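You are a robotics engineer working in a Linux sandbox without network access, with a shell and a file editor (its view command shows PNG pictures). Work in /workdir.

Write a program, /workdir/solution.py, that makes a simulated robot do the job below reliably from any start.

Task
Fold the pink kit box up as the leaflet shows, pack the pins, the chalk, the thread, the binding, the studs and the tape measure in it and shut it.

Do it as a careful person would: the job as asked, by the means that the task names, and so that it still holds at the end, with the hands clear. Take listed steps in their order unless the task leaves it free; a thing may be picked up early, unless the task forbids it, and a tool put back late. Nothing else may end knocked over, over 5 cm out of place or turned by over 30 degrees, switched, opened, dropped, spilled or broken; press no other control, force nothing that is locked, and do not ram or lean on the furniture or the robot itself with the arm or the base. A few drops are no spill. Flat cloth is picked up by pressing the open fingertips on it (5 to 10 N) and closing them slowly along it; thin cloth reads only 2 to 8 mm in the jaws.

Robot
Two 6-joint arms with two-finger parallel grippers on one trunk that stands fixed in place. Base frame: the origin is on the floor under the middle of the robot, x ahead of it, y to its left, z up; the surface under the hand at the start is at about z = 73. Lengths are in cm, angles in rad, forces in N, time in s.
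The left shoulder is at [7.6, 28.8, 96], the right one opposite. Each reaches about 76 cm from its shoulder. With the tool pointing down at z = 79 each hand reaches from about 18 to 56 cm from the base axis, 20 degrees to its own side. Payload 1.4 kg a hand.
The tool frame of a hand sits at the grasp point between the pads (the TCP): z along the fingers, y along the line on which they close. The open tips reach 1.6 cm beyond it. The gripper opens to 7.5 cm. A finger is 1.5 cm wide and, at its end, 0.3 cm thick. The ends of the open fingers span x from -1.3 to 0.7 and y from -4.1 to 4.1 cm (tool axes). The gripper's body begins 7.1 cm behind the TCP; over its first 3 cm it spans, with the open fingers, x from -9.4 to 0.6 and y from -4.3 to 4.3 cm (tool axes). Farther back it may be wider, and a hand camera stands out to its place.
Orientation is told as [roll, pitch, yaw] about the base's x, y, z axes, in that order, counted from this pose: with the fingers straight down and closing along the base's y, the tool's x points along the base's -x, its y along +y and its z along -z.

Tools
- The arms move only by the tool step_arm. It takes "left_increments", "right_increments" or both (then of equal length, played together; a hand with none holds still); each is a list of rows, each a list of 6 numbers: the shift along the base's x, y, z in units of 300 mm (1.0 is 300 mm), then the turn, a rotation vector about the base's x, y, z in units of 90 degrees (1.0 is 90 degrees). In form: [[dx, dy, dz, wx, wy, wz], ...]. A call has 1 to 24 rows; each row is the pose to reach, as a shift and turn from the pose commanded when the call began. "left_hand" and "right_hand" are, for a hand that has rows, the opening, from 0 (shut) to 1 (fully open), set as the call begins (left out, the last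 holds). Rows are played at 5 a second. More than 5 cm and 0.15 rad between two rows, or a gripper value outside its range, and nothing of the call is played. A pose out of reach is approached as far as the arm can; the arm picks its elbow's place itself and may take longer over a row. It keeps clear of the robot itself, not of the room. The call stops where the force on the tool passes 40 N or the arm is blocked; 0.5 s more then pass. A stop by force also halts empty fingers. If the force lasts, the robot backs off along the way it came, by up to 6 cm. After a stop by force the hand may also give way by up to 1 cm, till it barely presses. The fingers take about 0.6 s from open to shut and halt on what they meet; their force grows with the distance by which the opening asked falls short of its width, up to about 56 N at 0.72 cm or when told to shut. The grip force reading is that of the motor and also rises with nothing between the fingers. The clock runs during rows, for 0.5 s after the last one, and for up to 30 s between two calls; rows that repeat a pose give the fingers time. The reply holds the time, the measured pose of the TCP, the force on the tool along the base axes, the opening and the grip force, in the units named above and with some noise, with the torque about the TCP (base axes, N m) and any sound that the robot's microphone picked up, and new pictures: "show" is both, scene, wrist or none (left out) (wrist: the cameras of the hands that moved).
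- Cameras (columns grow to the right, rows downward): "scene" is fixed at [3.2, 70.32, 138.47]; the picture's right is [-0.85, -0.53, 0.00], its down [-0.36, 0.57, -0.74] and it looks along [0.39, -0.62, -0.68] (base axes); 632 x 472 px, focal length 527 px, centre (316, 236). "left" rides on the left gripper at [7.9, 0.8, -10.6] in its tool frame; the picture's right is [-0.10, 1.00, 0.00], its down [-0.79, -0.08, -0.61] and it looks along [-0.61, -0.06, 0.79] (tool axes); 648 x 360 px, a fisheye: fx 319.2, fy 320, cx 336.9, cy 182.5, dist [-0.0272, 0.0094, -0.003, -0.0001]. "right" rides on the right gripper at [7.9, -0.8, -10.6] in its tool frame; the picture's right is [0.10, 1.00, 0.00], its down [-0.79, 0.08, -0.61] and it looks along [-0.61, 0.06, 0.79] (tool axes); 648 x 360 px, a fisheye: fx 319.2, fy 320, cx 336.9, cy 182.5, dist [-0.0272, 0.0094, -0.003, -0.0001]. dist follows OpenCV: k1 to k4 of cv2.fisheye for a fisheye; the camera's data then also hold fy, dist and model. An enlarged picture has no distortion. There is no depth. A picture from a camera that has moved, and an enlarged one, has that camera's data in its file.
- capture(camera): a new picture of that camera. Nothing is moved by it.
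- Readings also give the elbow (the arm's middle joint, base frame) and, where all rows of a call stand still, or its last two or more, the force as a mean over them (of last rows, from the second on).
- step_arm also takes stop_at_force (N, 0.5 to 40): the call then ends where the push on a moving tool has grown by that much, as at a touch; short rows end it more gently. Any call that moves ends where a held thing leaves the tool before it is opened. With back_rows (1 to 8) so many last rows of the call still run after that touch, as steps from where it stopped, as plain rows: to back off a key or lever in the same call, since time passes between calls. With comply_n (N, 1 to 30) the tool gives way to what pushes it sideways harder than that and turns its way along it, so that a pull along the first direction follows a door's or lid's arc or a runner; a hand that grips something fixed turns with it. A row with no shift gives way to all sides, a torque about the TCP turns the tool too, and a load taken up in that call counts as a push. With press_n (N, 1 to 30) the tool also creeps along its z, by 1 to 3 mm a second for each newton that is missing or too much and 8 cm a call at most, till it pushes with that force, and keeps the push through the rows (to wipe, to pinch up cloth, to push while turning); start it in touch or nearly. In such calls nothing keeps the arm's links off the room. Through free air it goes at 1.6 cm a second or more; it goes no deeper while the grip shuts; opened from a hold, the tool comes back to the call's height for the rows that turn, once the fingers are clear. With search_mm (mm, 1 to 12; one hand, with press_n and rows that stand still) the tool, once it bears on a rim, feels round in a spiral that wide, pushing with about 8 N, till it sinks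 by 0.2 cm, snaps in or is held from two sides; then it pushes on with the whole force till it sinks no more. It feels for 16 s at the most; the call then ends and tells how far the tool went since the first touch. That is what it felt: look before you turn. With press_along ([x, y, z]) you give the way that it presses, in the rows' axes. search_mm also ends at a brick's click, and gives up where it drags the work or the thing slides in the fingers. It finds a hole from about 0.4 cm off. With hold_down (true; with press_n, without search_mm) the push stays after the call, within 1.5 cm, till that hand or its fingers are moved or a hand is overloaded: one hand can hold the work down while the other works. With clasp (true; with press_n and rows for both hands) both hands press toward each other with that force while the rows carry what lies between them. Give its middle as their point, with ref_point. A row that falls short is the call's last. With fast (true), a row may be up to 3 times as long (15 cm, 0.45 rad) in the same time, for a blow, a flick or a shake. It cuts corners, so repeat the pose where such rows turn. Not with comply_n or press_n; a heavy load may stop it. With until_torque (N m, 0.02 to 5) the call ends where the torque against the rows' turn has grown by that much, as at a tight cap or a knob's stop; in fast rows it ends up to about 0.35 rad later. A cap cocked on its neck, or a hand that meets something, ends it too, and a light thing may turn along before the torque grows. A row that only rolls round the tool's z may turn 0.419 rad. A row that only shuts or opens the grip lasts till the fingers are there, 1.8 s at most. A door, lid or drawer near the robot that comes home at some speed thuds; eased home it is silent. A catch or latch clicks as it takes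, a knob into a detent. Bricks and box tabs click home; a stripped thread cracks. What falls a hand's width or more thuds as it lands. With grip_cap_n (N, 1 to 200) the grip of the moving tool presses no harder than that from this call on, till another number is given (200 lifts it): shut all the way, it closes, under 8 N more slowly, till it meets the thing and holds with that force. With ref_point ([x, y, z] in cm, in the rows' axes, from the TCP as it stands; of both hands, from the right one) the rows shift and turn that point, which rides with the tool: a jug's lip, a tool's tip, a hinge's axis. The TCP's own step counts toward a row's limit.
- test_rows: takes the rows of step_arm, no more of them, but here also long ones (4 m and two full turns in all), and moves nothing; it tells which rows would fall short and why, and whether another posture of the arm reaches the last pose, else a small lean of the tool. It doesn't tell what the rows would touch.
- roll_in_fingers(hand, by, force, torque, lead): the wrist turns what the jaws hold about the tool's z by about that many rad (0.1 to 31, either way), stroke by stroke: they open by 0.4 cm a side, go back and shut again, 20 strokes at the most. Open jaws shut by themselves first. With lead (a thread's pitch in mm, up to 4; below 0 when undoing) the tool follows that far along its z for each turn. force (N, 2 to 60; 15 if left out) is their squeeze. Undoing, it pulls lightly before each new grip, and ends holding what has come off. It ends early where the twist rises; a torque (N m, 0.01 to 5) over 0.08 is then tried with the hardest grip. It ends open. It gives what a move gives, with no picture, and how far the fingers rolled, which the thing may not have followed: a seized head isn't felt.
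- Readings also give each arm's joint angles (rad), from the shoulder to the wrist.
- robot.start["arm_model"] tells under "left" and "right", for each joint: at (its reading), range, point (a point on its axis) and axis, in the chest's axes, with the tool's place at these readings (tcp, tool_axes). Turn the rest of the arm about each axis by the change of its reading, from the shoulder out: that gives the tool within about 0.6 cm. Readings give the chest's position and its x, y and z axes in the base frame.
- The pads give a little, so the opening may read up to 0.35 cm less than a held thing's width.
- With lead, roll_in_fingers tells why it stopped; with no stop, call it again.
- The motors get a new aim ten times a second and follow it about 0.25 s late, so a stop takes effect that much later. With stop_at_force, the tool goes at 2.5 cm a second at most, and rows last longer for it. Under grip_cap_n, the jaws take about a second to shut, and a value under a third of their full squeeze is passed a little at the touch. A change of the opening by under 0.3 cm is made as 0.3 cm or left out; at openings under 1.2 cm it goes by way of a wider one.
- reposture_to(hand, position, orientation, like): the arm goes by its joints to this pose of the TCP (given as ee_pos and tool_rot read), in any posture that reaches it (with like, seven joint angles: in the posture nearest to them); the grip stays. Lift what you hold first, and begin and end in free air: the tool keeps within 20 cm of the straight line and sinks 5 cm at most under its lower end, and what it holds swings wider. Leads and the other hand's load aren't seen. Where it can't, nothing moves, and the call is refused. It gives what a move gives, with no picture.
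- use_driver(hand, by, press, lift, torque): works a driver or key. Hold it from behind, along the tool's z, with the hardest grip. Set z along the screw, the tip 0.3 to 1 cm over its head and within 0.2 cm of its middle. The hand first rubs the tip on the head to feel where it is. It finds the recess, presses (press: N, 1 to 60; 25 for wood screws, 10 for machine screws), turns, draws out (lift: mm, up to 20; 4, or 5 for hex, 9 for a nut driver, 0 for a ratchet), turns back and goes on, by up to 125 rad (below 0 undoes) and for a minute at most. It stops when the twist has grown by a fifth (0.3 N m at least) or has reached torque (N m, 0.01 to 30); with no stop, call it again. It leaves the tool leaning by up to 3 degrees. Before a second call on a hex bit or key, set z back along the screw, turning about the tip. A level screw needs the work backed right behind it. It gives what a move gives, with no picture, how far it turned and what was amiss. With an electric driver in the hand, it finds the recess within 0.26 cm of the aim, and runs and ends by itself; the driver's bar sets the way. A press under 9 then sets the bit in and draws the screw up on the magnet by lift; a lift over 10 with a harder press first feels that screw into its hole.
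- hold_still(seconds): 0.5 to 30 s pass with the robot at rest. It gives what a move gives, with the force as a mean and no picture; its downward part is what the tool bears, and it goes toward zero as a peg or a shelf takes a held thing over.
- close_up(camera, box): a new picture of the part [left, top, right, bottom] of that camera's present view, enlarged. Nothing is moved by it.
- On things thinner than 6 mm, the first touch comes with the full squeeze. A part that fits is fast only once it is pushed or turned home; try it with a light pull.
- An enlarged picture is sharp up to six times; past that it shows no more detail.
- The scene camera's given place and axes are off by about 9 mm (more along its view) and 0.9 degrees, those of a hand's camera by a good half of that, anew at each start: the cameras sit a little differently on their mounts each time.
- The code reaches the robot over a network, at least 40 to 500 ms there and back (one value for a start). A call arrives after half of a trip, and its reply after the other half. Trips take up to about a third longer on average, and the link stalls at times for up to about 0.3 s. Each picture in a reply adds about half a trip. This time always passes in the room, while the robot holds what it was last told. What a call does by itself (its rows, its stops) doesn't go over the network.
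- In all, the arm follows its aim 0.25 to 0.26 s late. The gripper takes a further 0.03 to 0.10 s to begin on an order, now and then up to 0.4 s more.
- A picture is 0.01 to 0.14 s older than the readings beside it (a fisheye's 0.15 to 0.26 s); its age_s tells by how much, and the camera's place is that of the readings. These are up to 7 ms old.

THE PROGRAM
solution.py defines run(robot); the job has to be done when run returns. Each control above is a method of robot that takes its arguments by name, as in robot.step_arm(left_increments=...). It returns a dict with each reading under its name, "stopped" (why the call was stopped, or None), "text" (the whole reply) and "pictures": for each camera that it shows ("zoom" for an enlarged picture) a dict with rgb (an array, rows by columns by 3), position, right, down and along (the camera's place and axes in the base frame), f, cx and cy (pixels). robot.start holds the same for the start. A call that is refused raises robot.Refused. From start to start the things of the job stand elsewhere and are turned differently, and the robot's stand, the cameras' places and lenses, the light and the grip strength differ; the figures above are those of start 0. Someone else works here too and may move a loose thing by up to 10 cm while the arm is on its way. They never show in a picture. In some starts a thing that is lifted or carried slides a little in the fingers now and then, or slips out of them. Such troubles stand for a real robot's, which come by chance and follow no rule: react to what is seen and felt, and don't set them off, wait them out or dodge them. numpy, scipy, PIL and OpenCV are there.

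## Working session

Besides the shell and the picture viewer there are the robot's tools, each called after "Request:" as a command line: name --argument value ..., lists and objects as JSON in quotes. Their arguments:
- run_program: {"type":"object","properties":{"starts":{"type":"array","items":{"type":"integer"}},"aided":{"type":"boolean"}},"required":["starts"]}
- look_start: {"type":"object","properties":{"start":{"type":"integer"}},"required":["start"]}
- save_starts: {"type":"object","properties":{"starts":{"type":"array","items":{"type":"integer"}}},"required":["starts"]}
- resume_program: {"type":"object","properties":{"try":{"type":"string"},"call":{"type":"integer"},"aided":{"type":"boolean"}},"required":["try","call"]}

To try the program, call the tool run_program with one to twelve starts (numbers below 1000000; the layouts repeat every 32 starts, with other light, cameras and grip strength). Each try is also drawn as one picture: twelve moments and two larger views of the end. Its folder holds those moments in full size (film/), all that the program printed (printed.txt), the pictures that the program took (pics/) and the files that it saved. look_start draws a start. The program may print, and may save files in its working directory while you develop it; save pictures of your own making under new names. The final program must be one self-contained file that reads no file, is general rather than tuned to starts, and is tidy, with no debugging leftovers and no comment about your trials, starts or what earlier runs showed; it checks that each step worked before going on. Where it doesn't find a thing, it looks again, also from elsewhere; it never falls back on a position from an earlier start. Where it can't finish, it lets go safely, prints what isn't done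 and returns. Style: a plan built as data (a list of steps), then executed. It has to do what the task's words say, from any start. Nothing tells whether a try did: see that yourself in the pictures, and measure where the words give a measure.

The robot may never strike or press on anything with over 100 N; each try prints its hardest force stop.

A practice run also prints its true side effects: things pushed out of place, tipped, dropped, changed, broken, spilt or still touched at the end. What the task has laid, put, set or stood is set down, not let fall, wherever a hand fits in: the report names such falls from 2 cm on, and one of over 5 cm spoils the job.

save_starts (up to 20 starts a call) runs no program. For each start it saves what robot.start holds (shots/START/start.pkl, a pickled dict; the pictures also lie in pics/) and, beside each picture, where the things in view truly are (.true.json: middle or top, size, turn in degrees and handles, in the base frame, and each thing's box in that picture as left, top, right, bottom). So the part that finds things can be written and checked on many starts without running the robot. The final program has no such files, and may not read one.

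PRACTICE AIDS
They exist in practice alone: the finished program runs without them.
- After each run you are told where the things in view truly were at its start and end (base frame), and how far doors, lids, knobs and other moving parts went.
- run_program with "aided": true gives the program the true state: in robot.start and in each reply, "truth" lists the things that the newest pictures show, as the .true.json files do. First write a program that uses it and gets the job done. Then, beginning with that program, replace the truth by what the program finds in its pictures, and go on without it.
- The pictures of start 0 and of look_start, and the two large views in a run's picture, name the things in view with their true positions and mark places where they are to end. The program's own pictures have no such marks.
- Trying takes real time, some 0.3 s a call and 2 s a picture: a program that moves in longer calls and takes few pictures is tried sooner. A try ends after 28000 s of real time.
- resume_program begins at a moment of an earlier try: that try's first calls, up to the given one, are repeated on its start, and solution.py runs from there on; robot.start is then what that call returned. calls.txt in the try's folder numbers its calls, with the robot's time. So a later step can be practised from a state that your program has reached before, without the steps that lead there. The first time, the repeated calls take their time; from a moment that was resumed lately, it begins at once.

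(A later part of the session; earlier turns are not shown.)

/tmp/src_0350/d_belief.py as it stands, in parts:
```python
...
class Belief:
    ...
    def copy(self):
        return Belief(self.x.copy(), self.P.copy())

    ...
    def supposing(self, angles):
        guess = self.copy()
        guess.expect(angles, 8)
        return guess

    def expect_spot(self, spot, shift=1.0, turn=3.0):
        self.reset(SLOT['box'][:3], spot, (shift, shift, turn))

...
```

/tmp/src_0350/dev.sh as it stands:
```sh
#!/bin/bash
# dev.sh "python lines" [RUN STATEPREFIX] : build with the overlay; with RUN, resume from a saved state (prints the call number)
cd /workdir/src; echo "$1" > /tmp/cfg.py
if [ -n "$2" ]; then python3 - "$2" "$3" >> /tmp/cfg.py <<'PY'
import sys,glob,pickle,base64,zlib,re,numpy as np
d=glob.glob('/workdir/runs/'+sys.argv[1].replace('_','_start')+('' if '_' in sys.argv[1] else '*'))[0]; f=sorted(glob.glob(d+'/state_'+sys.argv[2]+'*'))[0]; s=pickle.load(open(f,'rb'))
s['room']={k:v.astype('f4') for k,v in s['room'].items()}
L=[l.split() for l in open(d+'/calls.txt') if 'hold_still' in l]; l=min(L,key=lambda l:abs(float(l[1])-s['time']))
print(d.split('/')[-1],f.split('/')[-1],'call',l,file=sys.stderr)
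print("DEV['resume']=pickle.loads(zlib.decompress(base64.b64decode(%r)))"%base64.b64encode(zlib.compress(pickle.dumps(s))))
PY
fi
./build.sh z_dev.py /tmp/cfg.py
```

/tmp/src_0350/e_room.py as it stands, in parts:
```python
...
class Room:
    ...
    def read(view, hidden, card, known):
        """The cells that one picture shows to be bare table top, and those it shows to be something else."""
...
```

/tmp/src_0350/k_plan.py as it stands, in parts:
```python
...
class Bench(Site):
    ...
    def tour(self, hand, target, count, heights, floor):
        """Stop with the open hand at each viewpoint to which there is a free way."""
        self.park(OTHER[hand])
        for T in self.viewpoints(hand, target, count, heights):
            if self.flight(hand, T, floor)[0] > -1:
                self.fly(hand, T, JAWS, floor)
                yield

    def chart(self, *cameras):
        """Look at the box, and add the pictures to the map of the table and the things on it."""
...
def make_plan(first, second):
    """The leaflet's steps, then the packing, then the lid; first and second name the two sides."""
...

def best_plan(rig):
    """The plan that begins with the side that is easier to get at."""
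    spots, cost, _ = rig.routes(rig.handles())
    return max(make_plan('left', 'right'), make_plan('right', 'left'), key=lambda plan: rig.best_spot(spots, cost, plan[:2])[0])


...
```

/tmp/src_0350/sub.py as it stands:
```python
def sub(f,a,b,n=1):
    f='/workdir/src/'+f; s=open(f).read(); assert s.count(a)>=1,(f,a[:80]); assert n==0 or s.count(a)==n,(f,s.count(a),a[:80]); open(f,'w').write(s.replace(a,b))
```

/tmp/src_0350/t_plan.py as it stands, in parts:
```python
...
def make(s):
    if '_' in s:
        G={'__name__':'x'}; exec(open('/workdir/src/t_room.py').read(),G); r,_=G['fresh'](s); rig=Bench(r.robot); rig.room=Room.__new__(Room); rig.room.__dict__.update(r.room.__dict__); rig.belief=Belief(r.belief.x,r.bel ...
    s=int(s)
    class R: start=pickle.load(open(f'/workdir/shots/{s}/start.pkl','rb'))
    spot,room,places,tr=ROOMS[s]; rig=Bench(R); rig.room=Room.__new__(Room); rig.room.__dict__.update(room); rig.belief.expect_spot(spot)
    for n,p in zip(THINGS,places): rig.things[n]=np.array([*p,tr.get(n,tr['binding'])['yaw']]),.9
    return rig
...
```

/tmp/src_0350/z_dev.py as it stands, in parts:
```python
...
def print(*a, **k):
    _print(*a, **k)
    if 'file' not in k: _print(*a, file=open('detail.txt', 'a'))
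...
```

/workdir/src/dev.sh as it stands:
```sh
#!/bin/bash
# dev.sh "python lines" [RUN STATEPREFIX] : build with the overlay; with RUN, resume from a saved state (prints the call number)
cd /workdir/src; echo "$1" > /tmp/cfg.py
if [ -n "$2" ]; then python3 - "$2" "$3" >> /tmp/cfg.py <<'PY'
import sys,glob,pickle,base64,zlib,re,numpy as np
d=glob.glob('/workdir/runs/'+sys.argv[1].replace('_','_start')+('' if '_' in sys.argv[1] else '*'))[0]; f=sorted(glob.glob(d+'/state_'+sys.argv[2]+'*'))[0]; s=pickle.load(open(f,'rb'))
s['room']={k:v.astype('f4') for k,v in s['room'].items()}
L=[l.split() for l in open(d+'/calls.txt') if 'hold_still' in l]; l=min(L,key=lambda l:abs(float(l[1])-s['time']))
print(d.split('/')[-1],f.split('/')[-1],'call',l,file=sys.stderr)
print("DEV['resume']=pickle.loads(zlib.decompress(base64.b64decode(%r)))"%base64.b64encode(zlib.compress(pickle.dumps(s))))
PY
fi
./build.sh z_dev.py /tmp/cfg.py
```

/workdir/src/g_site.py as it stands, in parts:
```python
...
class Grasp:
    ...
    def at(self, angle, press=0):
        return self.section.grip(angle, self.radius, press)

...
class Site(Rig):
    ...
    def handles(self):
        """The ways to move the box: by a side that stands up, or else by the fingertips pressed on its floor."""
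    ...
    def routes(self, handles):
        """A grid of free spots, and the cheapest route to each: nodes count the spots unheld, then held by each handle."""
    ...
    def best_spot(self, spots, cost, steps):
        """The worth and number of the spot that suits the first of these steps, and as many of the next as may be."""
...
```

View /tmp/a.png

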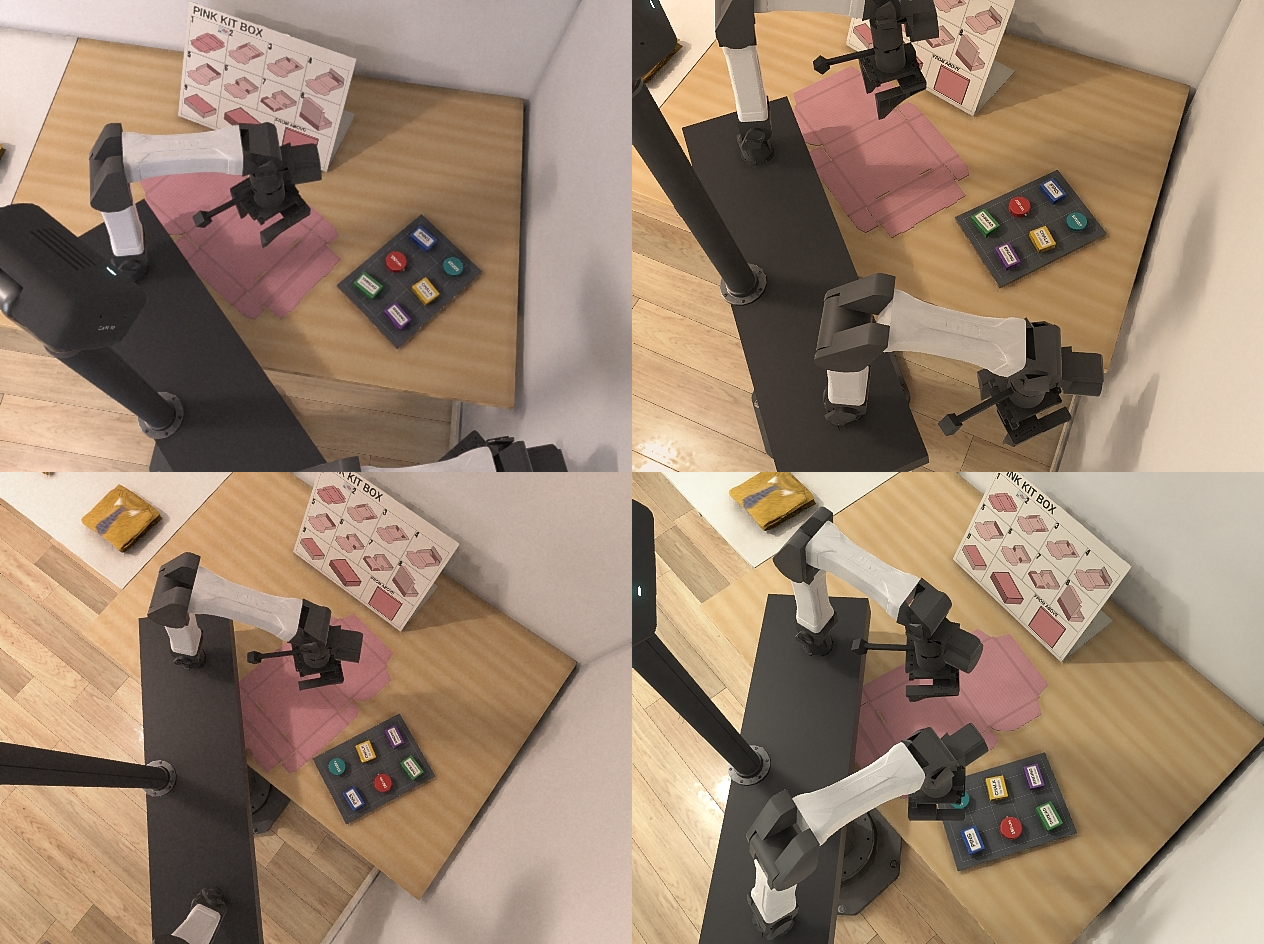

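```bash
cd /workdir && head -30 src/a_base.py && grep -n "def copy" -A6 src/d_belief.py && grep -n "def supposing" -A8 src/d_belief.py && grep -n "def expect" -A10 src/d_belief.py && cat src/t_state.py
```

```text
"""Fold the pink kit box, pack the six things into it and shut it.

Lengths are in cm, forces in N, and angles in degrees except for the arms' joints.
A pose is a 4 x 4 matrix; most functions also take stacks of them.
"""
import re
from collections import Counter
from contextlib import suppress
from dataclasses import dataclass, field, replace
from functools import cached_property, lru_cache, reduce
from itertools import groupby, product

import cv2
import numpy as np
from scipy import ndimage, sparse
from scipy.optimize import least_squares
from scipy.sparse.csgraph import dijkstra
from scipy.spatial.transform import Rotation

TABLE = 73.0
HANDS = ('left', 'right')
SIGN = {'left': 1, 'right': -1}
OTHER = {'left': 'right', 'right': 'left'}
X, Y, UP = np.eye(3)


class Trouble(Exception):
    """A step went wrong and has to be looked at again."""


51:    def copy(self):
52-        return Belief(self.x.copy(), self.P.copy())
53-
54-    @property
55-    def spot(self):
56-        return self.x[SLOT['box'][:3]]
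57-
73:    def supposing(self, angles):
74-        guess = self.copy()
75-        guess.expect(angles, 8)
76-        return guess
77-
78-    def expect_spot(self, spot, shift=1.0, turn=3.0):
79-        self.reset(SLOT['box'][:3], spot, (shift, shift, turn))
80-
81-    def loosen(self, shift, turn, bend):
70:    def expect(self, angles, spread=6):
71-        self.reset(SLOT['box'][[3 + CREASES.index(crease) for crease in angles]], list(angles.values()), spread)
72-
73-    def supposing(self, angles):
74-        guess = self.copy()
75-        guess.expect(angles, 8)
76-        return guess
77-
78:    def expect_spot(self, spot, shift=1.0, turn=3.0):
79-        self.reset(SLOT['box'][:3], spot, (shift, shift, turn))
80-
81-    def loosen(self, shift, turn, bend):
82-        """The box may have moved, and the creases that have been worked may have given."""
83-        gives = [0.2 if abs(angle) <= 4 else 2 if 'back ear' in crease else 1 for crease, angle in self.angles.items()]
84-        self.P[SLOT['box'], SLOT['box']] += np.square([shift, shift, turn, *bend * np.array(gives)])
85-
86-    def arm_moved(self, hand, travel):
87-        """The play in the joints changes as they travel."""
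88-        slots, kept = SLOT[hand][-6:], np.exp(-travel / 0.6)
# load(run, prefix) -> offline rig at a saved state
import pickle,time,sys,glob
exec(''.join(open(f).read() for f in sorted(glob.glob('/workdir/src/[a-k]_*.py'))))
np.set_printoptions(precision=2,suppress=True,linewidth=200)
def load(run,pre,k=0):
    r=glob.glob('/workdir/runs/'+run.replace('_','_start')+('' if '_' in run else '*'))[0]; d=pickle.load(open(sorted(glob.glob(r+f'/state_{pre}*'))[k],'rb')); s=int(r.split('start')[1])%32
    class R: start=pickle.load(open(f'/workdir/shots/{s}/start.pkl','rb'))
    rig=Bench(R); rig.belief=Belief(*d['belief']); rig.room=Room.__new__(Room); rig.room.__dict__.update(d['room']); rig.things,rig.packed=d['things'],d['packed']
    rig.reply=dict(rig.reply)
    for h,a in d['arms'].items():
        T=a['aim']['pose']; rig.reply[h+'_ee_pos']=T[:3,3]; rig.reply[h+'_tool_rot']=Rotation.from_matrix(T[:3,:3]@FINGERS_DOWN).as_euler('xyz'); rig.arms[h].restart(rig.reply)
    return rig,make_plan(d['first'],OTHER[d['first']])
def explain(rig,way,frame=None):
    frame=rig.frame if frame is None else frame
    for h in HANDS:
        for a in getattr(way,h):
            a=a.within(frame); e=rig.belief.x[SLOT[h]]; q=joints(h,a.pose)-e[:6]; c=a.command(h)-e[:6]; rm=lambda q:np.minimum(q-LIMITS[0],LIMITS[1]-q)
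            print(h,a.pose[:3,3].round(0),'room',rm(q).min().round(2),'j',rm(q).argmin()+1,'cmd',rm(c).min().round(2),'j',rm(c).argmin()+1,'trunk',trunk_gap(h,a.pose).round(1),'room',rig.room_gap(balls(h,a.pose),BALLS[:,3]).round(1),'lean',norm(chain(h,c+e[:6])[0][:3,3]-a.pose[:3,3]).round(1))
    if len(way.hold): print('stance',rig.find_stance(way,rig.belief.angles,frame)[0])
```

```bash
cd /workdir && python3 - <<'E'
import sys; sys.path.insert(0,'/workdir/src')
from sub import sub
sub('a_base.py',"from contextlib import suppress\n","from contextlib import suppress\nfrom copy import copy\n")
sub('k_plan.py','''def best_plan(rig):
    """The plan that begins with the side that is easier to get at."""
    spots, cost, _ = rig.routes(rig.handles())
    return max(make_plan('left', 'right'), make_plan('right', 'left'), key=lambda plan: rig.best_spot(spots, cost, plan[:2])[0])
''','''def prospect(rig, plan):
    """The worth of the best places at which to lift the plan's first side, and then to fold it."""
    trial, total = copy(rig), 0
    for k in (0, 1):
        spots, cost, _ = trial.routes(trial.handles())
        worth, spot = trial.best_spot(spots, cost, plan[k:2])
        if spot is None:
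            return -np.inf
        total += worth
        trial.belief = trial.belief.supposing(plan[k].outcome)
        trial.belief.expect_spot(spots[spot])
    return total


def best_plan(rig):
    """The plan that begins with the side that is easier to get at; where neither is easy, more of the table is charted first."""
    plans = make_plan('left', 'right'), make_plan('right', 'left')
    prospects = [prospect(rig, plan) for plan in plans]
    if max(prospects) < -500:
        for target in ((16, 45), (14, 65)):
            for _ in rig.tour('left', np.array(target), 2, (15, 20), 6):
                rig.chart('left', 'scene')
        prospects = [prospect(rig, plan) for plan in plans]
    return plans[np.argmax(prospects)]
''')
E
cat > /tmp/h3.py <<'E'
import sys
src=open('/workdir/src/t_plan.py').read().split("if __name__")[0]; exec(src)
for s in sys.argv[1:]:
    rig=make(s); t0=time.time(); print(s,'L',int(s.split('_')[1])%32,[round(float(prospect(rig,p)),0) for p in (make_plan('left','right'),make_plan('right','left'))],round(time.time()-t0),flush=True)
E
A=$(ls -d runs/088* runs/09[89]* runs/100* | sed 's/runs.//; s/_start/_/'); echo $A | xargs -n 9 -P 2 python3 /tmp/h3.py
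```

```text
088_47 L 15 [-88.0, -149.0] 16
098_56 L 24 [-4.0, -185.0] 19
088_48 L 16 [270.0, 114.0] 14
098_57 L 25 [-146.0, 5.0] 16
088_49 L 17 [144.0, 204.0] 10
098_58 L 26 [151.0, 52.0] 16
088_50 L 18 [232.0, 103.0] 17
098_59 L 27 [-218.0, -inf] 8
088_51 L 19 [103.0, 37.0] 14
098_60 L 28 [114.0, 96.0] 13
088_52 L 20 [149.0, 96.0] 14
098_61 L 29 [130.0, 99.0] 14
098_62 L 30 [-216.0, -inf] 9
088_53 L 21 [34.0, 8.0] 13
098_63 L 31 [125.0, 93.0] 13
088_54 L 22 [-219.0, -228.0] 17
098_64 L 0 [253.0, 267.0] 15
098_65 L 1 [-241.0, -inf] 6
098_55 L 23 [155.0, 100.0] 17
099_103 L 7 [116.0, 82.0] 12
099_77 L 13 [-183.0, -29.0] 18
099_104 L 8 [-210.0, -276.0] 18
099_78 L 14 [131.0, 98.0] 17
099_69 L 5 [-97.0, -193.0] 17
099_93 L 29 [130.0, 99.0] 18
099_70 L 6 [270.0, 165.0] 16
099_99 L 3 [123.0, 77.0] 14
100_100 L 4 [-inf, -302.0] 7
100_66 L 2 [-inf, -inf] 3
099_73 L 9 [173.0, 98.0] 18
100_68 L 4 [-247.0, -163.0] 8
100_98 L 2 [-320.0, -inf] 6
099_74 L 10 [210.0, 100.0] 14
099_75 L 11 [270.0, 122.0] 19
099_76 L 12 [26.0, -inf] 10
```

```bash
cd /workdir && src/dev.sh "DEV.update()" && A=$(ls -d runs/088* runs/09[89]* | sed 's/runs.//; s/_start/_/'); mkdir -p /tmp/plan && cp src/[a-k]_*.py /tmp/plan/ && (nohup python3 src/t_plan.py $A > /tmp/plans.txt 2>&1 &)
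```

```text
2594 ../solution.py
```

Request:
run_program --starts '[66,100,98,68]' --aided true

```text
start 66: the program ran to its end; ended at 2414 s after 940 calls; force stops 0; side effects: none; picture: runs/102_start66/film.png
truly, at the start (base frame, cm): pink kit box middle [33.4, 25.7, 73.1], turned 11.0 degrees; pins middle [65.4, 2.1, 74.8], turned -80.0 degrees; pink kit box inside top [33.4, 25.9, 73.3], turned 11.0 degrees; chalk middle [57.4, -8.3, 74.7], turned -90.0 degrees; thread middle [47.5, 0.4, 74.8], turned -76.0 degrees; binding middle [48.4, -9.2, 74.8], turned -87.0 degrees; studs middle [66.3, -7.4, 74.8], turned -84.0 degrees; tape measure middle [56.4, 1.0, 74.8], turned -84.0 degrees; pink kit box front wall middle [35.5, 15.3, 73.1], turned to -0.0 degrees (shut 90.0, open 0.0); pink kit box left front ear middle [22.8, 12.6, 73.1], turned to -0.0 degrees (shut 90.0, open 0.0); pink kit box wall top middle [36.1, 12.7, 73.1], turned to -0.0 degrees (shut 90.0, open 0.0); pink kit box inner wall middle [36.6, 10.0, 73.1], turned to -0.0 degrees (shut 90.0, open 0.0); pink kit box left side middle [20.6, 23.1, 73.1], turned to 0.0 degrees (shut 90.0, open 0.0); pink kit box right front ear middle [48.4, 17.8, 73.1], turned to -0.0 degrees (shut 90.0, open 0.0); pink kit box back wall middle [31.4, 36.1, 73.1], turned to -0.0 degrees (shut 90.0, open 0.0); pink kit box left back ear middle [18.6, 33.5, 73.1], turned to 0.0 degrees (shut 90.0, open 0.0)
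truly, at the end (base frame, cm): pink kit box middle [30.7, 7.5, 73.1], turned 44.0 degrees; pins middle [28.7, 0.6, 74.2], turned -46.0 degrees; pink kit box inside top [30.6, 7.6, 73.3], turned 44.0 degrees; chalk middle [31.6, 13.2, 74.1], turned -46.0 degrees; thread middle [36.2, 9.0, 74.2], turned -46.0 degrees; binding middle [23.5, 5.4, 74.2], turned 134.0 degrees; studs middle [71.9, -6.7, 74.6], turned -85.0 degrees; tape measure middle [56.4, 1.0, 74.8], turned -84.0 degrees; pink kit box right back ear middle [30.9, 18.6, 75.5], turned to 89.9 degrees (shut 90.0, open 0.0); pink kit box right side middle [38.3, 14.9, 75.6], turned to 90.0 degrees (shut 90.0, open 0.0); pink kit box right lid wing middle [23.2, 29.5, 75.0], turned to 93.6 degrees (shut 90.0, open 0.0); kit box leaflet middle [55.8, 53.8, 86.3], turned -60.0 degrees; pink kit box wall top middle [36.2, 1.9, 78.0], turned to 81.5 degrees (shut 90.0, open 0.0); pink kit box back wall middle [23.3, 15.0, 73.1], turned to 0.0 degrees (shut 90.0, open 0.0); pink kit box lid middle [16.2, 22.2, 73.1], turned to -0.0 degrees (shut 90.0, open 0.0); pink kit box inner wall middle [35.9, 2.1, 75.7], turned to 97.6 degrees (shut 90.0, open 0.0)
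truly, parts that move: pink kit box front wall turns from 90 (shut) to 0 (open) degrees: -0 at the start, -0.3 to 90.6 on the way, 89.5 at the end; pink kit box left front ear turns from 90 (shut) to 0 (open) degrees: -0 at the start, -14.7 to 147.1 on the way, 89.6 at the end; pink kit box wall top turns from 90 (shut) to 0 (open) degrees: -0 at the start, -0.7 to 82.5 on the way, 81.5 at the end; pink kit box inner wall turns from 90 (shut) to 0 (open) degrees: -0 at the start, -0 to 126.4 on the way, 97.6 at the end; pink kit box left side turns from 90 (shut) to 0 (open) degrees: 0 at the start, 0 to 143 on the way, 89.5 at the end; pink kit box right front ear turns from 90 (shut) to 0 (open) degrees: -0 at the start, -21.6 to 154.7 on the way, 89.6 at the end; pink kit box back wall turns from 90 (shut) to 0 (open) degrees: -0 at the start, -1.4 to 0.5 on the way, 0 at the end; pink kit box left back ear turns from 90 (shut) to 0 (open) degrees: 0 at the start, -14.9 to 147.2 on the way, 85.3 at the end
While fetching the studs: the jaws did not close on the studs
While fetching the studs: the jaws did not close on the studs
While fetching the studs: the studs lay elsewhere
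While fetching the studs: the jaws did not close on the studs
While fetching the studs: the studs lay elsewhere
While fetching the studs: the jaws did not close on the studs
While fetching the studs: the studs lay elsewhere
While fetching the studs: the studs seemed out of reach
Not done: fetching the studs, packing the studs, fetching the tape measure, packing the tape measure, raising the back wall, shutting the lid
cpu 197

start 100: the program ran to its end; ended at 2270 s after 945 calls; force stops 0; side effects: none; picture: runs/102_start100/film.png
truly, at the start (base frame, cm): pink kit box middle [30.0, 17.3, 73.1], turned -55.0 degrees; pins middle [43.3, -11.4, 74.8], turned 114.0 degrees; pink kit box inside top [30.1, 17.4, 73.3], turned -55.0 degrees; chalk middle [48.6, 0.7, 74.7], turned 104.0 degrees; thread middle [60.3, -5.3, 74.8], turned 118.0 degrees; binding middle [57.0, 3.8, 74.8], turned 107.0 degrees; studs middle [40.1, -2.3, 74.8], turned 110.0 degrees; tape measure middle [51.7, -8.1, 74.8], turned 110.0 degrees; pink kit box right front ear middle [28.5, 0.4, 73.1], turned to -0.0 degrees (shut 90.0, open 0.0); pink kit box front wall middle [21.2, 11.3, 73.1], turned to -0.0 degrees (shut 90.0, open 0.0); pink kit box right side middle [37.4, 6.5, 73.1], turned to 0.0 degrees (shut 90.0, open 0.0); pink kit box wall top middle [19.0, 9.7, 73.1], turned to -0.0 degrees (shut 90.0, open 0.0); pink kit box back wall middle [38.7, 23.3, 73.1], turned to -0.0 degrees (shut 90.0, open 0.0); small work board middle [50.2, -3.8, 73.4], turned 110.0 degrees; pink kit box inner wall middle [16.8, 8.2, 73.1], turned to -0.0 degrees (shut 90.0, open 0.0); pink kit box left side middle [22.6, 28.1, 73.1], turned to 0.0 degrees (shut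 90.0, open 0.0)
truly, at the end (base frame, cm): pink kit box middle [34.1, 15.4, 73.1], turned 15.0 degrees; pink kit box inside top [34.0, 15.6, 73.3], turned 15.0 degrees; pink kit box lid middle [33.9, 16.1, 77.6], turned to 94.9 degrees (shut 90.0, open 0.0); pink kit box back wall middle [31.9, 23.4, 75.6], turned to 87.5 degrees (shut 90.0, open 0.0); pink kit box right side middle [44.4, 18.1, 75.6], turned to 89.7 degrees (shut 90.0, open 0.0); pink kit box left back ear middle [24.4, 21.0, 75.6], turned to 89.4 degrees (shut 90.0, open 0.0); pink kit box wall top middle [36.1, 7.8, 78.0], turned to 83.0 degrees (shut 90.0, open 0.0); pink kit box inner wall middle [36.0, 8.2, 75.7], turned to 96.1 degrees (shut 90.0, open 0.0); pink kit box lid flap middle [35.8, 8.6, 75.3], turned to 84.7 degrees (shut 90.0, open 0.0); pink kit box left lid wing middle [24.2, 13.3, 75.8], turned to 92.9 degrees (shut 90.0, open 0.0); pink kit box front wall middle [36.1, 7.5, 75.6], turned to 89.4 degrees (shut 90.0, open 0.0); pink kit box left side middle [23.7, 12.7, 75.6], turned to 89.8 degrees (shut 90.0, open 0.0); kit box leaflet middle [58.6, 58.8, 86.3], turned -44.0 degrees; small work board middle [50.2, -3.8, 73.4], turned 110.0 degrees
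truly, parts that move: pink kit box right front ear turns from 90 (shut) to 0 (open) degrees: -0 at the start, -17.8 to 154.8 on the way, 89.6 at the end; pink kit box front wall turns from 90 (shut) to 0 (open) degrees: -0 at the start, -0.4 to 90.6 on the way, 89.4 at the end; pink kit box right side turns from 90 (shut) to 0 (open) degrees: 0 at the start, 0 to 143.9 on the way, 89.7 at the end; pink kit box wall top turns from 90 (shut) to 0 (open) degrees: -0 at the start, -2.4 to 83.8 on the way, 83 at the end; pink kit box back wall turns from 90 (shut) to 0 (open) degrees: -0 at the start, -1.4 to 90.5 on the way, 87.5 at the end; pink kit box inner wall turns from 90 (shut) to 0 (open) degrees: -0 at the start, -0 to 129.8 on the way, 96.1 at the end; pink kit box left side turns from 90 (shut) to 0 (open) degrees: 0 at the start, 0 to 145.4 on the way, 89.8 at the end; pink kit box right back ear turns from 90 (shut) to 0 (open) degrees: 0 at the start, -18.2 to 153.8 on the way, 89.5 at the end
While packing the binding: the binding lay elsewhere
The box is folded, packed and shut.
cpu 250

start 98: the program ran to its end; ended at 2729 s after 1095 calls; force stops 0; side effects: none; picture: runs/102_start98/film.png
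truly, at the start (base frame, cm): pink kit box middle [33.4, 25.7, 73.1], turned 11.0 degrees; pins middle [65.4, 2.1, 74.8], turned -80.0 degrees; pink kit box inside top [33.4, 25.9, 73.3], turned 11.0 degrees; chalk middle [57.4, -8.3, 74.7], turned -90.0 degrees; thread middle [47.5, 0.4, 74.8], turned -76.0 degrees; binding middle [48.4, -9.2, 74.8], turned -87.0 degrees; studs middle [66.3, -7.4, 74.8], turned -84.0 degrees; tape measure middle [56.4, 1.0, 74.8], turned -84.0 degrees; pink kit box front wall middle [35.5, 15.3, 73.1], turned to -0.0 degrees (shut 90.0, open 0.0); pink kit box left side middle [20.6, 23.1, 73.1], turned to 0.0 degrees (shut 90.0, open 0.0); pink kit box wall top middle [36.1, 12.7, 73.1], turned to -0.0 degrees (shut 90.0, open 0.0); pink kit box back wall middle [31.4, 36.1, 73.1], turned to -0.0 degrees (shut 90.0, open 0.0); pink kit box left front ear middle [22.8, 12.6, 73.1], turned to -0.0 degrees (shut 90.0, open 0.0); pink kit box inner wall middle [36.6, 10.0, 73.1], turned to -0.0 degrees (shut 90.0, open 0.0); pink kit box right side middle [46.2, 28.3, 73.1], turned to 0.0 degrees (shut 90.0, open 0.0); pink kit box left back ear middle [18.6, 33.5, 73.1], turned to 0.0 degrees (shut 90.0, open 0.0)
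truly, at the end (base frame, cm): pink kit box back wall middle [30.6, 10.7, 75.6], turned to 87.5 degrees (shut 90.0, open 0.0); kit box leaflet middle [55.8, 54.2, 86.3], turned -59.0 degrees; pink kit box wall top middle [29.3, -5.4, 78.0], turned to 83.6 degrees (shut 90.0, open 0.0); pink kit box left back ear middle [22.7, 11.0, 75.5], turned to 89.4 degrees (shut 90.0, open 0.0); pink kit box lid middle [30.0, 3.2, 77.8], turned to 93.7 degrees (shut 90.0, open 0.0); pink kit box front wall middle [29.2, -5.7, 75.6], turned to 89.4 degrees (shut 90.0, open 0.0); pink kit box inner wall middle [29.3, -5.0, 75.7], turned to 95.5 degrees (shut 90.0, open 0.0); pink kit box lid flap middle [29.3, -4.5, 75.7], turned to 86.0 degrees (shut 90.0, open 0.0); pink kit box right lid wing middle [40.0, 2.0, 75.9], turned to 93.0 degrees (shut 90.0, open 0.0); pink kit box right side middle [40.6, 1.6, 75.6], turned to 89.4 degrees (shut 90.0, open 0.0)
truly, parts that move: pink kit box front wall turns from 90 (shut) to 0 (open) degrees: -0 at the start, -0.4 to 90.6 on the way, 89.4 at the end; pink kit box left side turns from 90 (shut) to 0 (open) degrees: 0 at the start, 0 to 144.3 on the way, 90.1 at the end; pink kit box wall top turns from 90 (shut) to 0 (open) degrees: -0 at the start, -0.6 to 85.7 on the way, 83.6 at the end; pink kit box back wall turns from 90 (shut) to 0 (open) degrees: -0 at the start, -1.6 to 90.5 on the way, 87.5 at the end; pink kit box left front ear turns from 90 (shut) to 0 (open) degrees: -0 at the start, -18.7 to 147 on the way, 89.6 at the end; pink kit box inner wall turns from 90 (shut) to 0 (open) degrees: -0 at the start, -0.1 to 129.2 on the way, 95.5 at the end; pink kit box right side turns from 90 (shut) to 0 (open) degrees: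 0 at the start, 0 to 144.4 on the way, 89.4 at the end; pink kit box left back ear turns from 90 (shut) to 0 (open) degrees: 0 at the start, -19.1 to 146.6 on the way, 89.4 at the end
While folding the lid flap: the flap lies too flat
While packing the studs: the studs slipped out
The box is folded, packed and shut.
cpu 179

start 68: the program ran to its end; ended at 2102 s after 906 calls; force stops 0; side effects: none; picture: runs/102_start68/film.png
truly, at the start (base frame, cm): pink kit box middle [30.0, 17.3, 73.1], turned -55.0 degrees; pins middle [43.3, -11.4, 74.8], turned 114.0 degrees; pink kit box inside top [30.1, 17.4, 73.3], turned -55.0 degrees; chalk middle [48.6, 0.7, 74.7], turned 104.0 degrees; thread middle [60.3, -5.3, 74.8], turned 118.0 degrees; binding middle [57.0, 3.8, 74.8], turned 107.0 degrees; studs middle [40.1, -2.3, 74.8], turned 110.0 degrees; tape measure middle [51.7, -8.1, 74.8], turned 110.0 degrees; pink kit box back wall middle [38.7, 23.3, 73.1], turned to -0.0 degrees (shut 90.0, open 0.0); pink kit box left side middle [22.6, 28.1, 73.1], turned to 0.0 degrees (shut 90.0, open 0.0); pink kit box left back ear middle [31.2, 34.0, 73.1], turned to 0.0 degrees (shut 90.0, open 0.0); pink kit box right side middle [37.4, 6.5, 73.1], turned to 0.0 degrees (shut 90.0, open 0.0); pink kit box right back ear middle [46.0, 12.5, 73.1], turned to 0.0 degrees (shut 90.0, open 0.0); pink kit box front wall middle [21.2, 11.3, 73.1], turned to -0.0 degrees (shut 90.0, open 0.0); pink kit box lid middle [47.0, 29.0, 73.1], turned to 0.0 degrees (shut 90.0, open 0.0); pink kit box wall top middle [19.0, 9.7, 73.1], turned to -0.0 degrees (shut 90.0, open 0.0)
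truly, at the end (base frame, cm): pink kit box inside top [32.1, 15.1, 73.3], turned 10.0 degrees; pink kit box lid middle [32.1, 15.6, 77.8], turned to 93.6 degrees (shut 90.0, open 0.0); pink kit box back wall middle [30.8, 23.1, 75.6], turned to 87.5 degrees (shut 90.0, open 0.0); pink kit box right side middle [42.7, 16.7, 75.6], turned to 89.4 degrees (shut 90.0, open 0.0); pink kit box left back ear middle [23.0, 21.3, 75.6], turned to 89.4 degrees (shut 90.0, open 0.0); pink kit box wall top middle [33.5, 7.2, 78.0], turned to 81.1 degrees (shut 90.0, open 0.0); pink kit box lid flap middle [33.4, 8.0, 75.7], turned to 86.1 degrees (shut 90.0, open 0.0); pink kit box inner wall middle [33.4, 7.5, 75.7], turned to 98.0 degrees (shut 90.0, open 0.0); pink kit box left lid wing middle [22.1, 13.6, 76.0], turned to 92.6 degrees (shut 90.0, open 0.0); pink kit box front wall middle [33.5, 6.8, 75.6], turned to 89.5 degrees (shut 90.0, open 0.0); pink kit box left side middle [21.7, 13.1, 75.6], turned to 89.8 degrees (shut 90.0, open 0.0); kit box leaflet middle [57.4, 56.8, 86.3], turned -47.0 degrees; small work board middle [50.2, -3.8, 73.4], turned 110.0 degrees
truly, parts that move: pink kit box back wall turns from 90 (shut) to 0 (open) degrees: -0 at the start, -2 to 90.5 on the way, 87.5 at the end; pink kit box left side turns from 90 (shut) to 0 (open) degrees: 0 at the start, 0 to 144.7 on the way, 89.8 at the end; pink kit box left back ear turns from 90 (shut) to 0 (open) degrees: 0 at the start, -20.4 to 146.9 on the way, 89.4 at the end; pink kit box right side turns from 90 (shut) to 0 (open) degrees: 0 at the start, 0 to 143.9 on the way, 89.4 at the end; pink kit box right back ear turns from 90 (shut) to 0 (open) degrees: 0 at the start, -18.2 to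 154.1 on the way, 89.6 at the end; pink kit box front wall turns from 90 (shut) to 0 (open) degrees: -0 at the start, -0.6 to 90.6 on the way, 89.5 at the end; pink kit box lid turns from 90 (shut) to 0 (open) degrees: 0 at the start, -0.2 to 93.6 on the way, 93.6 at the end; pink kit box wall top turns from 90 (shut) to 0 (open) degrees: -0 at the start, -2.3 to 82.4 on the way, 81.1 at the end
While packing the thread: the jaws did not close on the thread
The box is folded, packed and shut.
cpu 187
```

```bash
cd /workdir && cp -r src bak/091 && for r in 66 98; do grep -n "== 19" runs/102_start$r/detail.txt | head -1; awk '/== (19|20) /{p=1} p' runs/102_start$r/detail.txt | grep -v " see " | cut -c1-190 | head -60; echo; done; cat /tmp/plans.txt | cut -c1-330
```

```text
145:1587 == 19 fetching the pins  2.0
1587 == 19 fetching the pins  2.0
1600  thing pins False [] [-0.  -0.4  1.7]  
1608  thing pins True [0.03] [-0.1 -0.4 -0.6]  
1633  thing pins True [0.07] [-0.3 -0.5  1.5]  
1635 == 20 packing the pins Hold(hand='left', pitch=-24, turn=180, cant=0) 2.0
1645  thing pins True [0.07] [-0.  -0.2  0.3]  
1667  thing pins True [0.09, 0.11] [ 0.2 -0.4 -1.2]  [ -6.   -3.1 -90.9]
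1669 slide ('left side', 0) [28.5 65.3 97.7] [30.5  7.3 43.7]
1700 == 22 packing the chalk Hold(hand='right', pitch=0, turn=0, cant=-7) 2.0
1712  thing chalk True [0.06] [-0.3  0.  -0.1]  
1734  thing chalk True [0.04] [ 0.  -0.   0.3]  [ 4.7  3.6 89.9]
1736 == 24 packing the thread Hold(hand='right', pitch=0, turn=180, cant=0) 2.0
1739  thing thread True [0.04] [-0.1 -0.2 -0.4]  
1758  thing thread True [0.06] [-0.1 -0.1  0.2]  [  5.   -2.5 -90. ]
1760 == 26 packing the binding Hold(hand='right', pitch=10, turn=0, cant=0) 2.0
1771  thing binding True [0.03] [-0.  -0.4 -0.4]  
1797  thing binding True [0.08] [ 0.  -0.2 -0.1]  [-6.6  3.5 89.7]
1800 == 27 fetching the studs  2.0
1808  thing studs True [0.06] [-0.4 -0.7  0. ]  
1815 STOP stopped in row 1 (right hand): the held thing left the tool; the commanded pose is now the measured one []
While fetching the studs: the jaws did not close on the studs
1886 == 27 fetching the studs  2.0
1891  thing studs True [0.07] [-0.7 -0.5  0. ]  
While fetching the studs: the jaws did not close on the studs
1967 == 27 fetching the studs  2.0
1973  thing studs True [0.08] [-0.7 -0.7  0. ]  
While fetching the studs: the studs lay elsewhere
2038 == 27 fetching the studs  2.0
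2044  thing studs True [0.09] [-0.9 -0.5  0. ]  
While fetching the studs: the jaws did not close on the studs
2120 == 27 fetching the studs  2.0
2126  thing studs True [0.09, 0.1] [-0.9 -0.5  0. ]  
While fetching the studs: the studs lay elsewhere
2191 == 27 fetching the studs  2.0
2197  thing studs True [0.09, 0.11] [-0.8 -0.8  0. ]  
While fetching the studs: the jaws did not close on the studs
2274 == 27 fetching the studs  2.0
2280  thing studs True [0.21, 0.28] [ 0.6 -0.   0. ] 22 
While fetching the studs: the studs lay elsewhere
2345 == 27 fetching the studs None 2.0
2353  thing studs True [0.1, 0.12] [ 0.1 -0.2  0. ] 22 
While fetching the studs: the studs seemed out of reach
Not done: fetching the studs, packing the studs, fetching the tape measure, packing the tape measure, raising the back wall, shutting the lid
cpu 197

186:2062 == 19 fetching the pins  2.0
2062 == 19 fetching the pins  2.0
2072  thing pins False [] [ 0.7  0.4 -0.9]  
2080  thing pins True [0.03, 0.8, 1.05] [ 0.4  0.  -0.4]  
2112  thing pins True [0.06] [0.1 0.3 0.5]  
2115 == 20 packing the pins Hold(hand='left', pitch=0, turn=0, cant=0) 2.0
2128  thing pins True [0.09] [ 0.1 -0.1 -0.2]  
2152  thing pins True [0.1] [ 0.1  0.4 -0. ]  [-6.1 -3.3 89.5]
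2155 slide ('left side', 0) [48.1 21.9 37.4] [30.1  9.9 49.4]
2184 == 22 packing the chalk Hold(hand='right', pitch=10, turn=0, cant=-4) 2.0
2196  thing chalk True [0.02] [ 0.3  0.3 -0.4]  
2217  thing chalk True [0.04] [0.  0.3 0.2]  [ 5.8  3.8 90. ]
2220 == 24 packing the thread Hold(hand='right', pitch=0, turn=0, cant=4) 2.0
2231  thing thread True [0.02] [ 0.5 -0.2 -0.2]  
2258  thing thread True [0.04] [0.1 0.2 0.2]  [ 6.  -3.1 90.1]
2260 == 26 packing the binding Hold(hand='right', pitch=10, turn=180, cant=0) 1.8
2264  thing binding True [0.02] [ 0.4  0.1 -0.7]  
2284  thing binding True [0.03] [0.2 0.2 0.1]  [ -6.4   3.7 -90.2]
2287 == 27 fetching the studs  2.0
2294  thing studs True [0.05] [ 0.4 -0.1  0. ]  
2314  thing studs True [0.08] [0.2 0.  0. ]  
2316 == 28 packing the studs Hold(hand='left', pitch=0, turn=210, cant=0) 2.0
2329  thing studs True [0.04] [0.2 0.1 0. ]  
2338 STOP stopped in row 5 (left hand): the held thing left the tool; the commanded pose is now the measured one []
2340 STOP stopped in row 1 (left hand): the held thing left the tool; the commanded pose is now the measured one []
2354  thing studs True [0.02, 0.24, 0.41] [0.1 0.2 0. ]  
While packing the studs: the studs slipped out
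2427 == 28 packing the studs Hold(hand='left', pitch=0, turn=30, cant=0) 2.0
2433  thing studs True [0.03] [0.2 0.3 0. ]  
2456  thing studs True [0.04] [ 0.2  0.3 -0. ]  [ -0.2  -2.8 -48.1]
2459 == 30 packing the tape measure Hold(hand='right', pitch=10, turn=330, cant=10) 2.0
2471  thing tape measure True [0.11, 0.11] [0.5 0.4 0. ]  
2502  thing tape measure True [0.06] [0.1 0.1 0. ]  [ -0.3   4.  -50.5]
2504 slide ('right side', 0) [30.   9.7 49.3] [30.   1.7 -4.7]
2540 == 31 raising the back wall ([0, 0], 1, 0) 1.3
2634 == 32 shutting the lid ([0, 0], 1, 0) 2.0
The box is folded, packed and shut.
cpu 179

088_47 [ 42.18  10.56 -33.25]: >drag(36,37,-33) Pr >(34,31,-93) Fo Pr Fo Ea0.9 >(38,25,177) Ea Pr Ra Ro Ea Ea >(62,29,81) Pr Fo Pr Fo1.0 >(46,17,27) Pr Fo Pa >(34,5,39) Pa Pa Pa Pa Pa >(38,9,9) Cr Sh 7 legs 77 s
088_48 [ 37.16  13.98 -97.34]: Pr Fo Pr >(45,26,-115) Fo >(37,24,173) Ea Ea Pr Ra Ro Ea >(47,10,35) Ea Pr0.7 >(61,14,65) Fo0.8 Pr Fo0.9 >(47,12,23) Pr Fo Pa >(33,6,35) Pa Pa Pa Pa Pa >(35,6,5) Cr Sh 7 legs 67 s
088_49 [39.89 13.8  56.4 ]: Pr Fo Pr >(40,18,68) Fo >(40,26,-172) Ea Ea Pr Ra Ro Ea Ea >(56,50,122) Pr Fo0.7 Pr Fo Pr0.7 Fo >(32,8,38) Pa Pa Pa Pa Pa Pa >(34,8,2) Cr Sh 5 legs 36 s
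088_50 [ 42.73  15.08 -88.08]: Pr Fo >(43,27,-112) Pr Fo Ea0.8 >(39,27,-178) Ea Pr Ra Ro Ea Ea >(61,29,80) Pr Fo Pr Fo0.9 >(41,13,20) Pr Fo Pa >(35,-3,32) Pa Pa Pa Pa Pa >(35,5,2) Cr Sh 6 legs 54 s
088_51 [47.61 24.13 43.04]: Pr0.8 Fo >(40,20,73) Pr Fo >(36,34,-179) Ea Ea Pr >(34,34,-167) Ra0.8 Ro0.8 Ea Ea >(58,38,91) Pr Fo Pr Fo >(48,40,151) Pr Fo Pa Pa >(32,14,-35) Pa Pa Pa Pa >(34,12,7) Cr Sh 7 legs 62 s
088_52 [ 39.35  11.95 -81.97]: Pr Fo >(37,28,-106) Pr Fo >(37,30,-178) Ea Ea Pr Ra Ro Ea Ea >(61,22,74) Pr Fo Pr Fo >(45,14,26) Pr Fo Pa Pa Pa Pa >(39,8,14) Pa Pa Cr Sh 5 legs 45 s
088_53 [42.92 19.02 28.1 ]: Pr0.8 >(39,21,64) Fo Pr Fo >(39,27,-176) Ea Ea Pr Ra Ro Ea Ea >(51,53,112) Pr Fo Pr Fo0.7 >(43,47,160) Pr Fo Pa >(33,7,46) Pa Pa Pa Pa Pa >(35,7,4) Cr Sh 6 legs 58 s
088_54 [ 51.08  24.23 -14.  ]: >drag(43,34,-14) Pr0.9 >drag(47,34,-14) >(35,30,-98) Fo Pr Fo Ea0.9 >(37,34,-176) Ea Pr >(35,32,-176) Ra1.0 Ro Ea Ea >(63,30,82) Pr Fo Pr Fo >(37,20,16) Pr Fo Pa Pa Pa Pa Pa0.9 Pa >(35,14,10) Cr Sh 8 legs 70 s
098_55 [ 36.51  19.87 -67.02]: Pr Fo >(35,30,-97) Pr Fo Ea0.8 >(39,28,-175) Ea Pr Ra Ro Ea Ea >(63,26,77) Pr Fo Pr Fo >(47,14,23) Pr Fo Pa Pa Pa Pa >(39,8,11) Pa Pa Cr Sh 5 legs 51 s
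098_56 [ 45.46  25.5  -21.37]: Pr0.7 >(33,31,-93) Fo Pr Fo Ea0.8 >(37,27,177) Ea Pr Ra Ro Ea Ea >(61,23,75) Pr Fo Pr Fo >(45,17,27) Pr Fo Pa >(29,7,-33) Pa Pa Pa Pa Pa >(37,9,9) Cr Sh 6 legs 69 s
098_57 [ 48.21  24.52 154.94]: >drag(34,45,155) Pr Fo0.9 >(32,43,119) Pr Fo >(38,21,179) Ea Ea Pr Ra Ro Ea >(52,21,101) Ea Pr >(60,31,101) Fo Pr Fo0.8 >(46,15,23) Pr Fo Pa >(36,5,35) Pa Pa Pa Pa Pa >(36,7,5) Cr Sh 8 legs 65 s
098_58 [38.29 23.05 46.5 ]: Pr >(36,25,70) Fo Pr Fo >(38,31,178) Ea Ea Pr Ra0.9 Ro0.9 Ea Ea >(62,31,82) Pr Fo Pr Fo >(46,15,28) Pr Fo Pa Pa Pa Pa Pa Pa >(38,11,10) Cr Sh 5 legs 45 s
098_59 [37.79 18.83  7.96]: >drag(40,23,8) Pr0.9 >drag(50,25,8) >(34,31,-94) Fo Pr Fo Ea0.8 >(38,27,-178) Ea Pr Ra Ro Ea Ea >(60,17,68) Pr Fo0.8 Pr Fo >(44,11,20) Pr Fo Pa >(32,7,44) Pa Pa Pa Pa Pa >(38,9,8) Cr Sh 8 legs 62 s
098_60 [ 32.35   8.06 -85.91]: Pr Fo >(36,30,-98) Pr Fo >(38,26,178) Ea Ea Pr Ra Ro Ea Ea >(60,18,70) Pr Fo Pr Fo >(46,14,28) Pr Fo Pa >(34,6,40) Pa Pa Pa Pa Pa >(38,8,10) Cr Sh 6 legs 52 s
098_61 [ 32.12  21.33 -61.35]: Pr >(32,27,-103) Fo Pr Fo >(38,29,179) Ea Ea Pr Ra Ro Ea Ea >(58,13,65) Pr Fo0.7 Pr Fo >(44,11,23) Pr Fo Pa >(30,11,-31) Pa Pa Pa Pa Pa >(38,11,11) Cr Sh 6 legs 64 s
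098_62 [ 32.24  21.66 -18.34]: >drag(40,30,-18) Pr1.0 >drag(44,30,-18) >(32,30,-96) Fo Pr Fo Ea0.8 >(38,28,180) Ea Pr Ra Ro Ea Ea >(62,28,78) Pr Fo Pr Fo0.8 >(44,16,30) Pr Fo Pa Pa >(34,4,36) Pa Pa Pa Pa >(36,10,6) Cr Sh 8 legs 86 s
098_63 [ 34.42  14.08 -63.86]: Pr0.7 >(32,28,-100) Fo Pr Fo Ea0.8 >(38,28,-178) Ea Pr Ra Ro Ea Ea >(60,22,74) Pr Fo1.0 Pr Fo >(46,10,20) Pr Fo Pa Pa >(36,6,26) Pa Pa Pa Pa >(36,10,8) Cr Sh 6 legs 59 s
098_64 [  33.43   25.62 -101.4 ]: Pr Fo Pr Fo >(39,26,-173) Ea Ea Pr Ra Ro Ea Ea >(57,48,121) Pr Fo Pr Fo0.8 Pr0.8 Fo >(31,8,43) Pa Pa Pa Pa Pa Pa >(29,10,1) Cr Sh 4 legs 52 s
098_65 [ 34.58   8.43 -21.34]: >drag(41,26,-21) Pr0.8 >drag(45,26,-21) >(33,28,-99) Fo Pr Fo Ea0.8 >(39,26,-177) Ea Pr Ra Ro Ea Ea >(55,28,81) Pr >(57,30,87) Fo Pr >(51,-4,45) Fo >(43,6,15) Pr Fo Pa >(39,2,27) Pa Pa Pa Pa Pa >(39,4,3) Cr Sh 10 legs 74 s
099_103 [ 29.74   9.3  -70.27]: >drag(34,31,-70) Pr Fo Pr Fo >(38,27,-178) Ea Ea Pr Ra Ro Ea Ea >(58,27,80) Pr Fo0.8 Pr Fo0.9 >(42,13,20) Pr Fo Pa >(32,7,44) Pa Pa Pa Pa Pa >(38,7,8) Cr Sh 6 legs 46 s
099_104 [37.1  24.86 16.32]: >drag(37,9,16) Pr >drag(51,27,16) >(35,29,-98) Fo Pr Fo Ea0.7 >(39,27,-176) Ea Pr Ra Ro Ea Ea >(61,31,82) Pr Fo Pr Fo >(41,13,16) Pr Fo Pa >(33,5,40) Pa Pa Pa Pa Pa >(35,3,-2) Cr Sh 8 legs 79 s
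```

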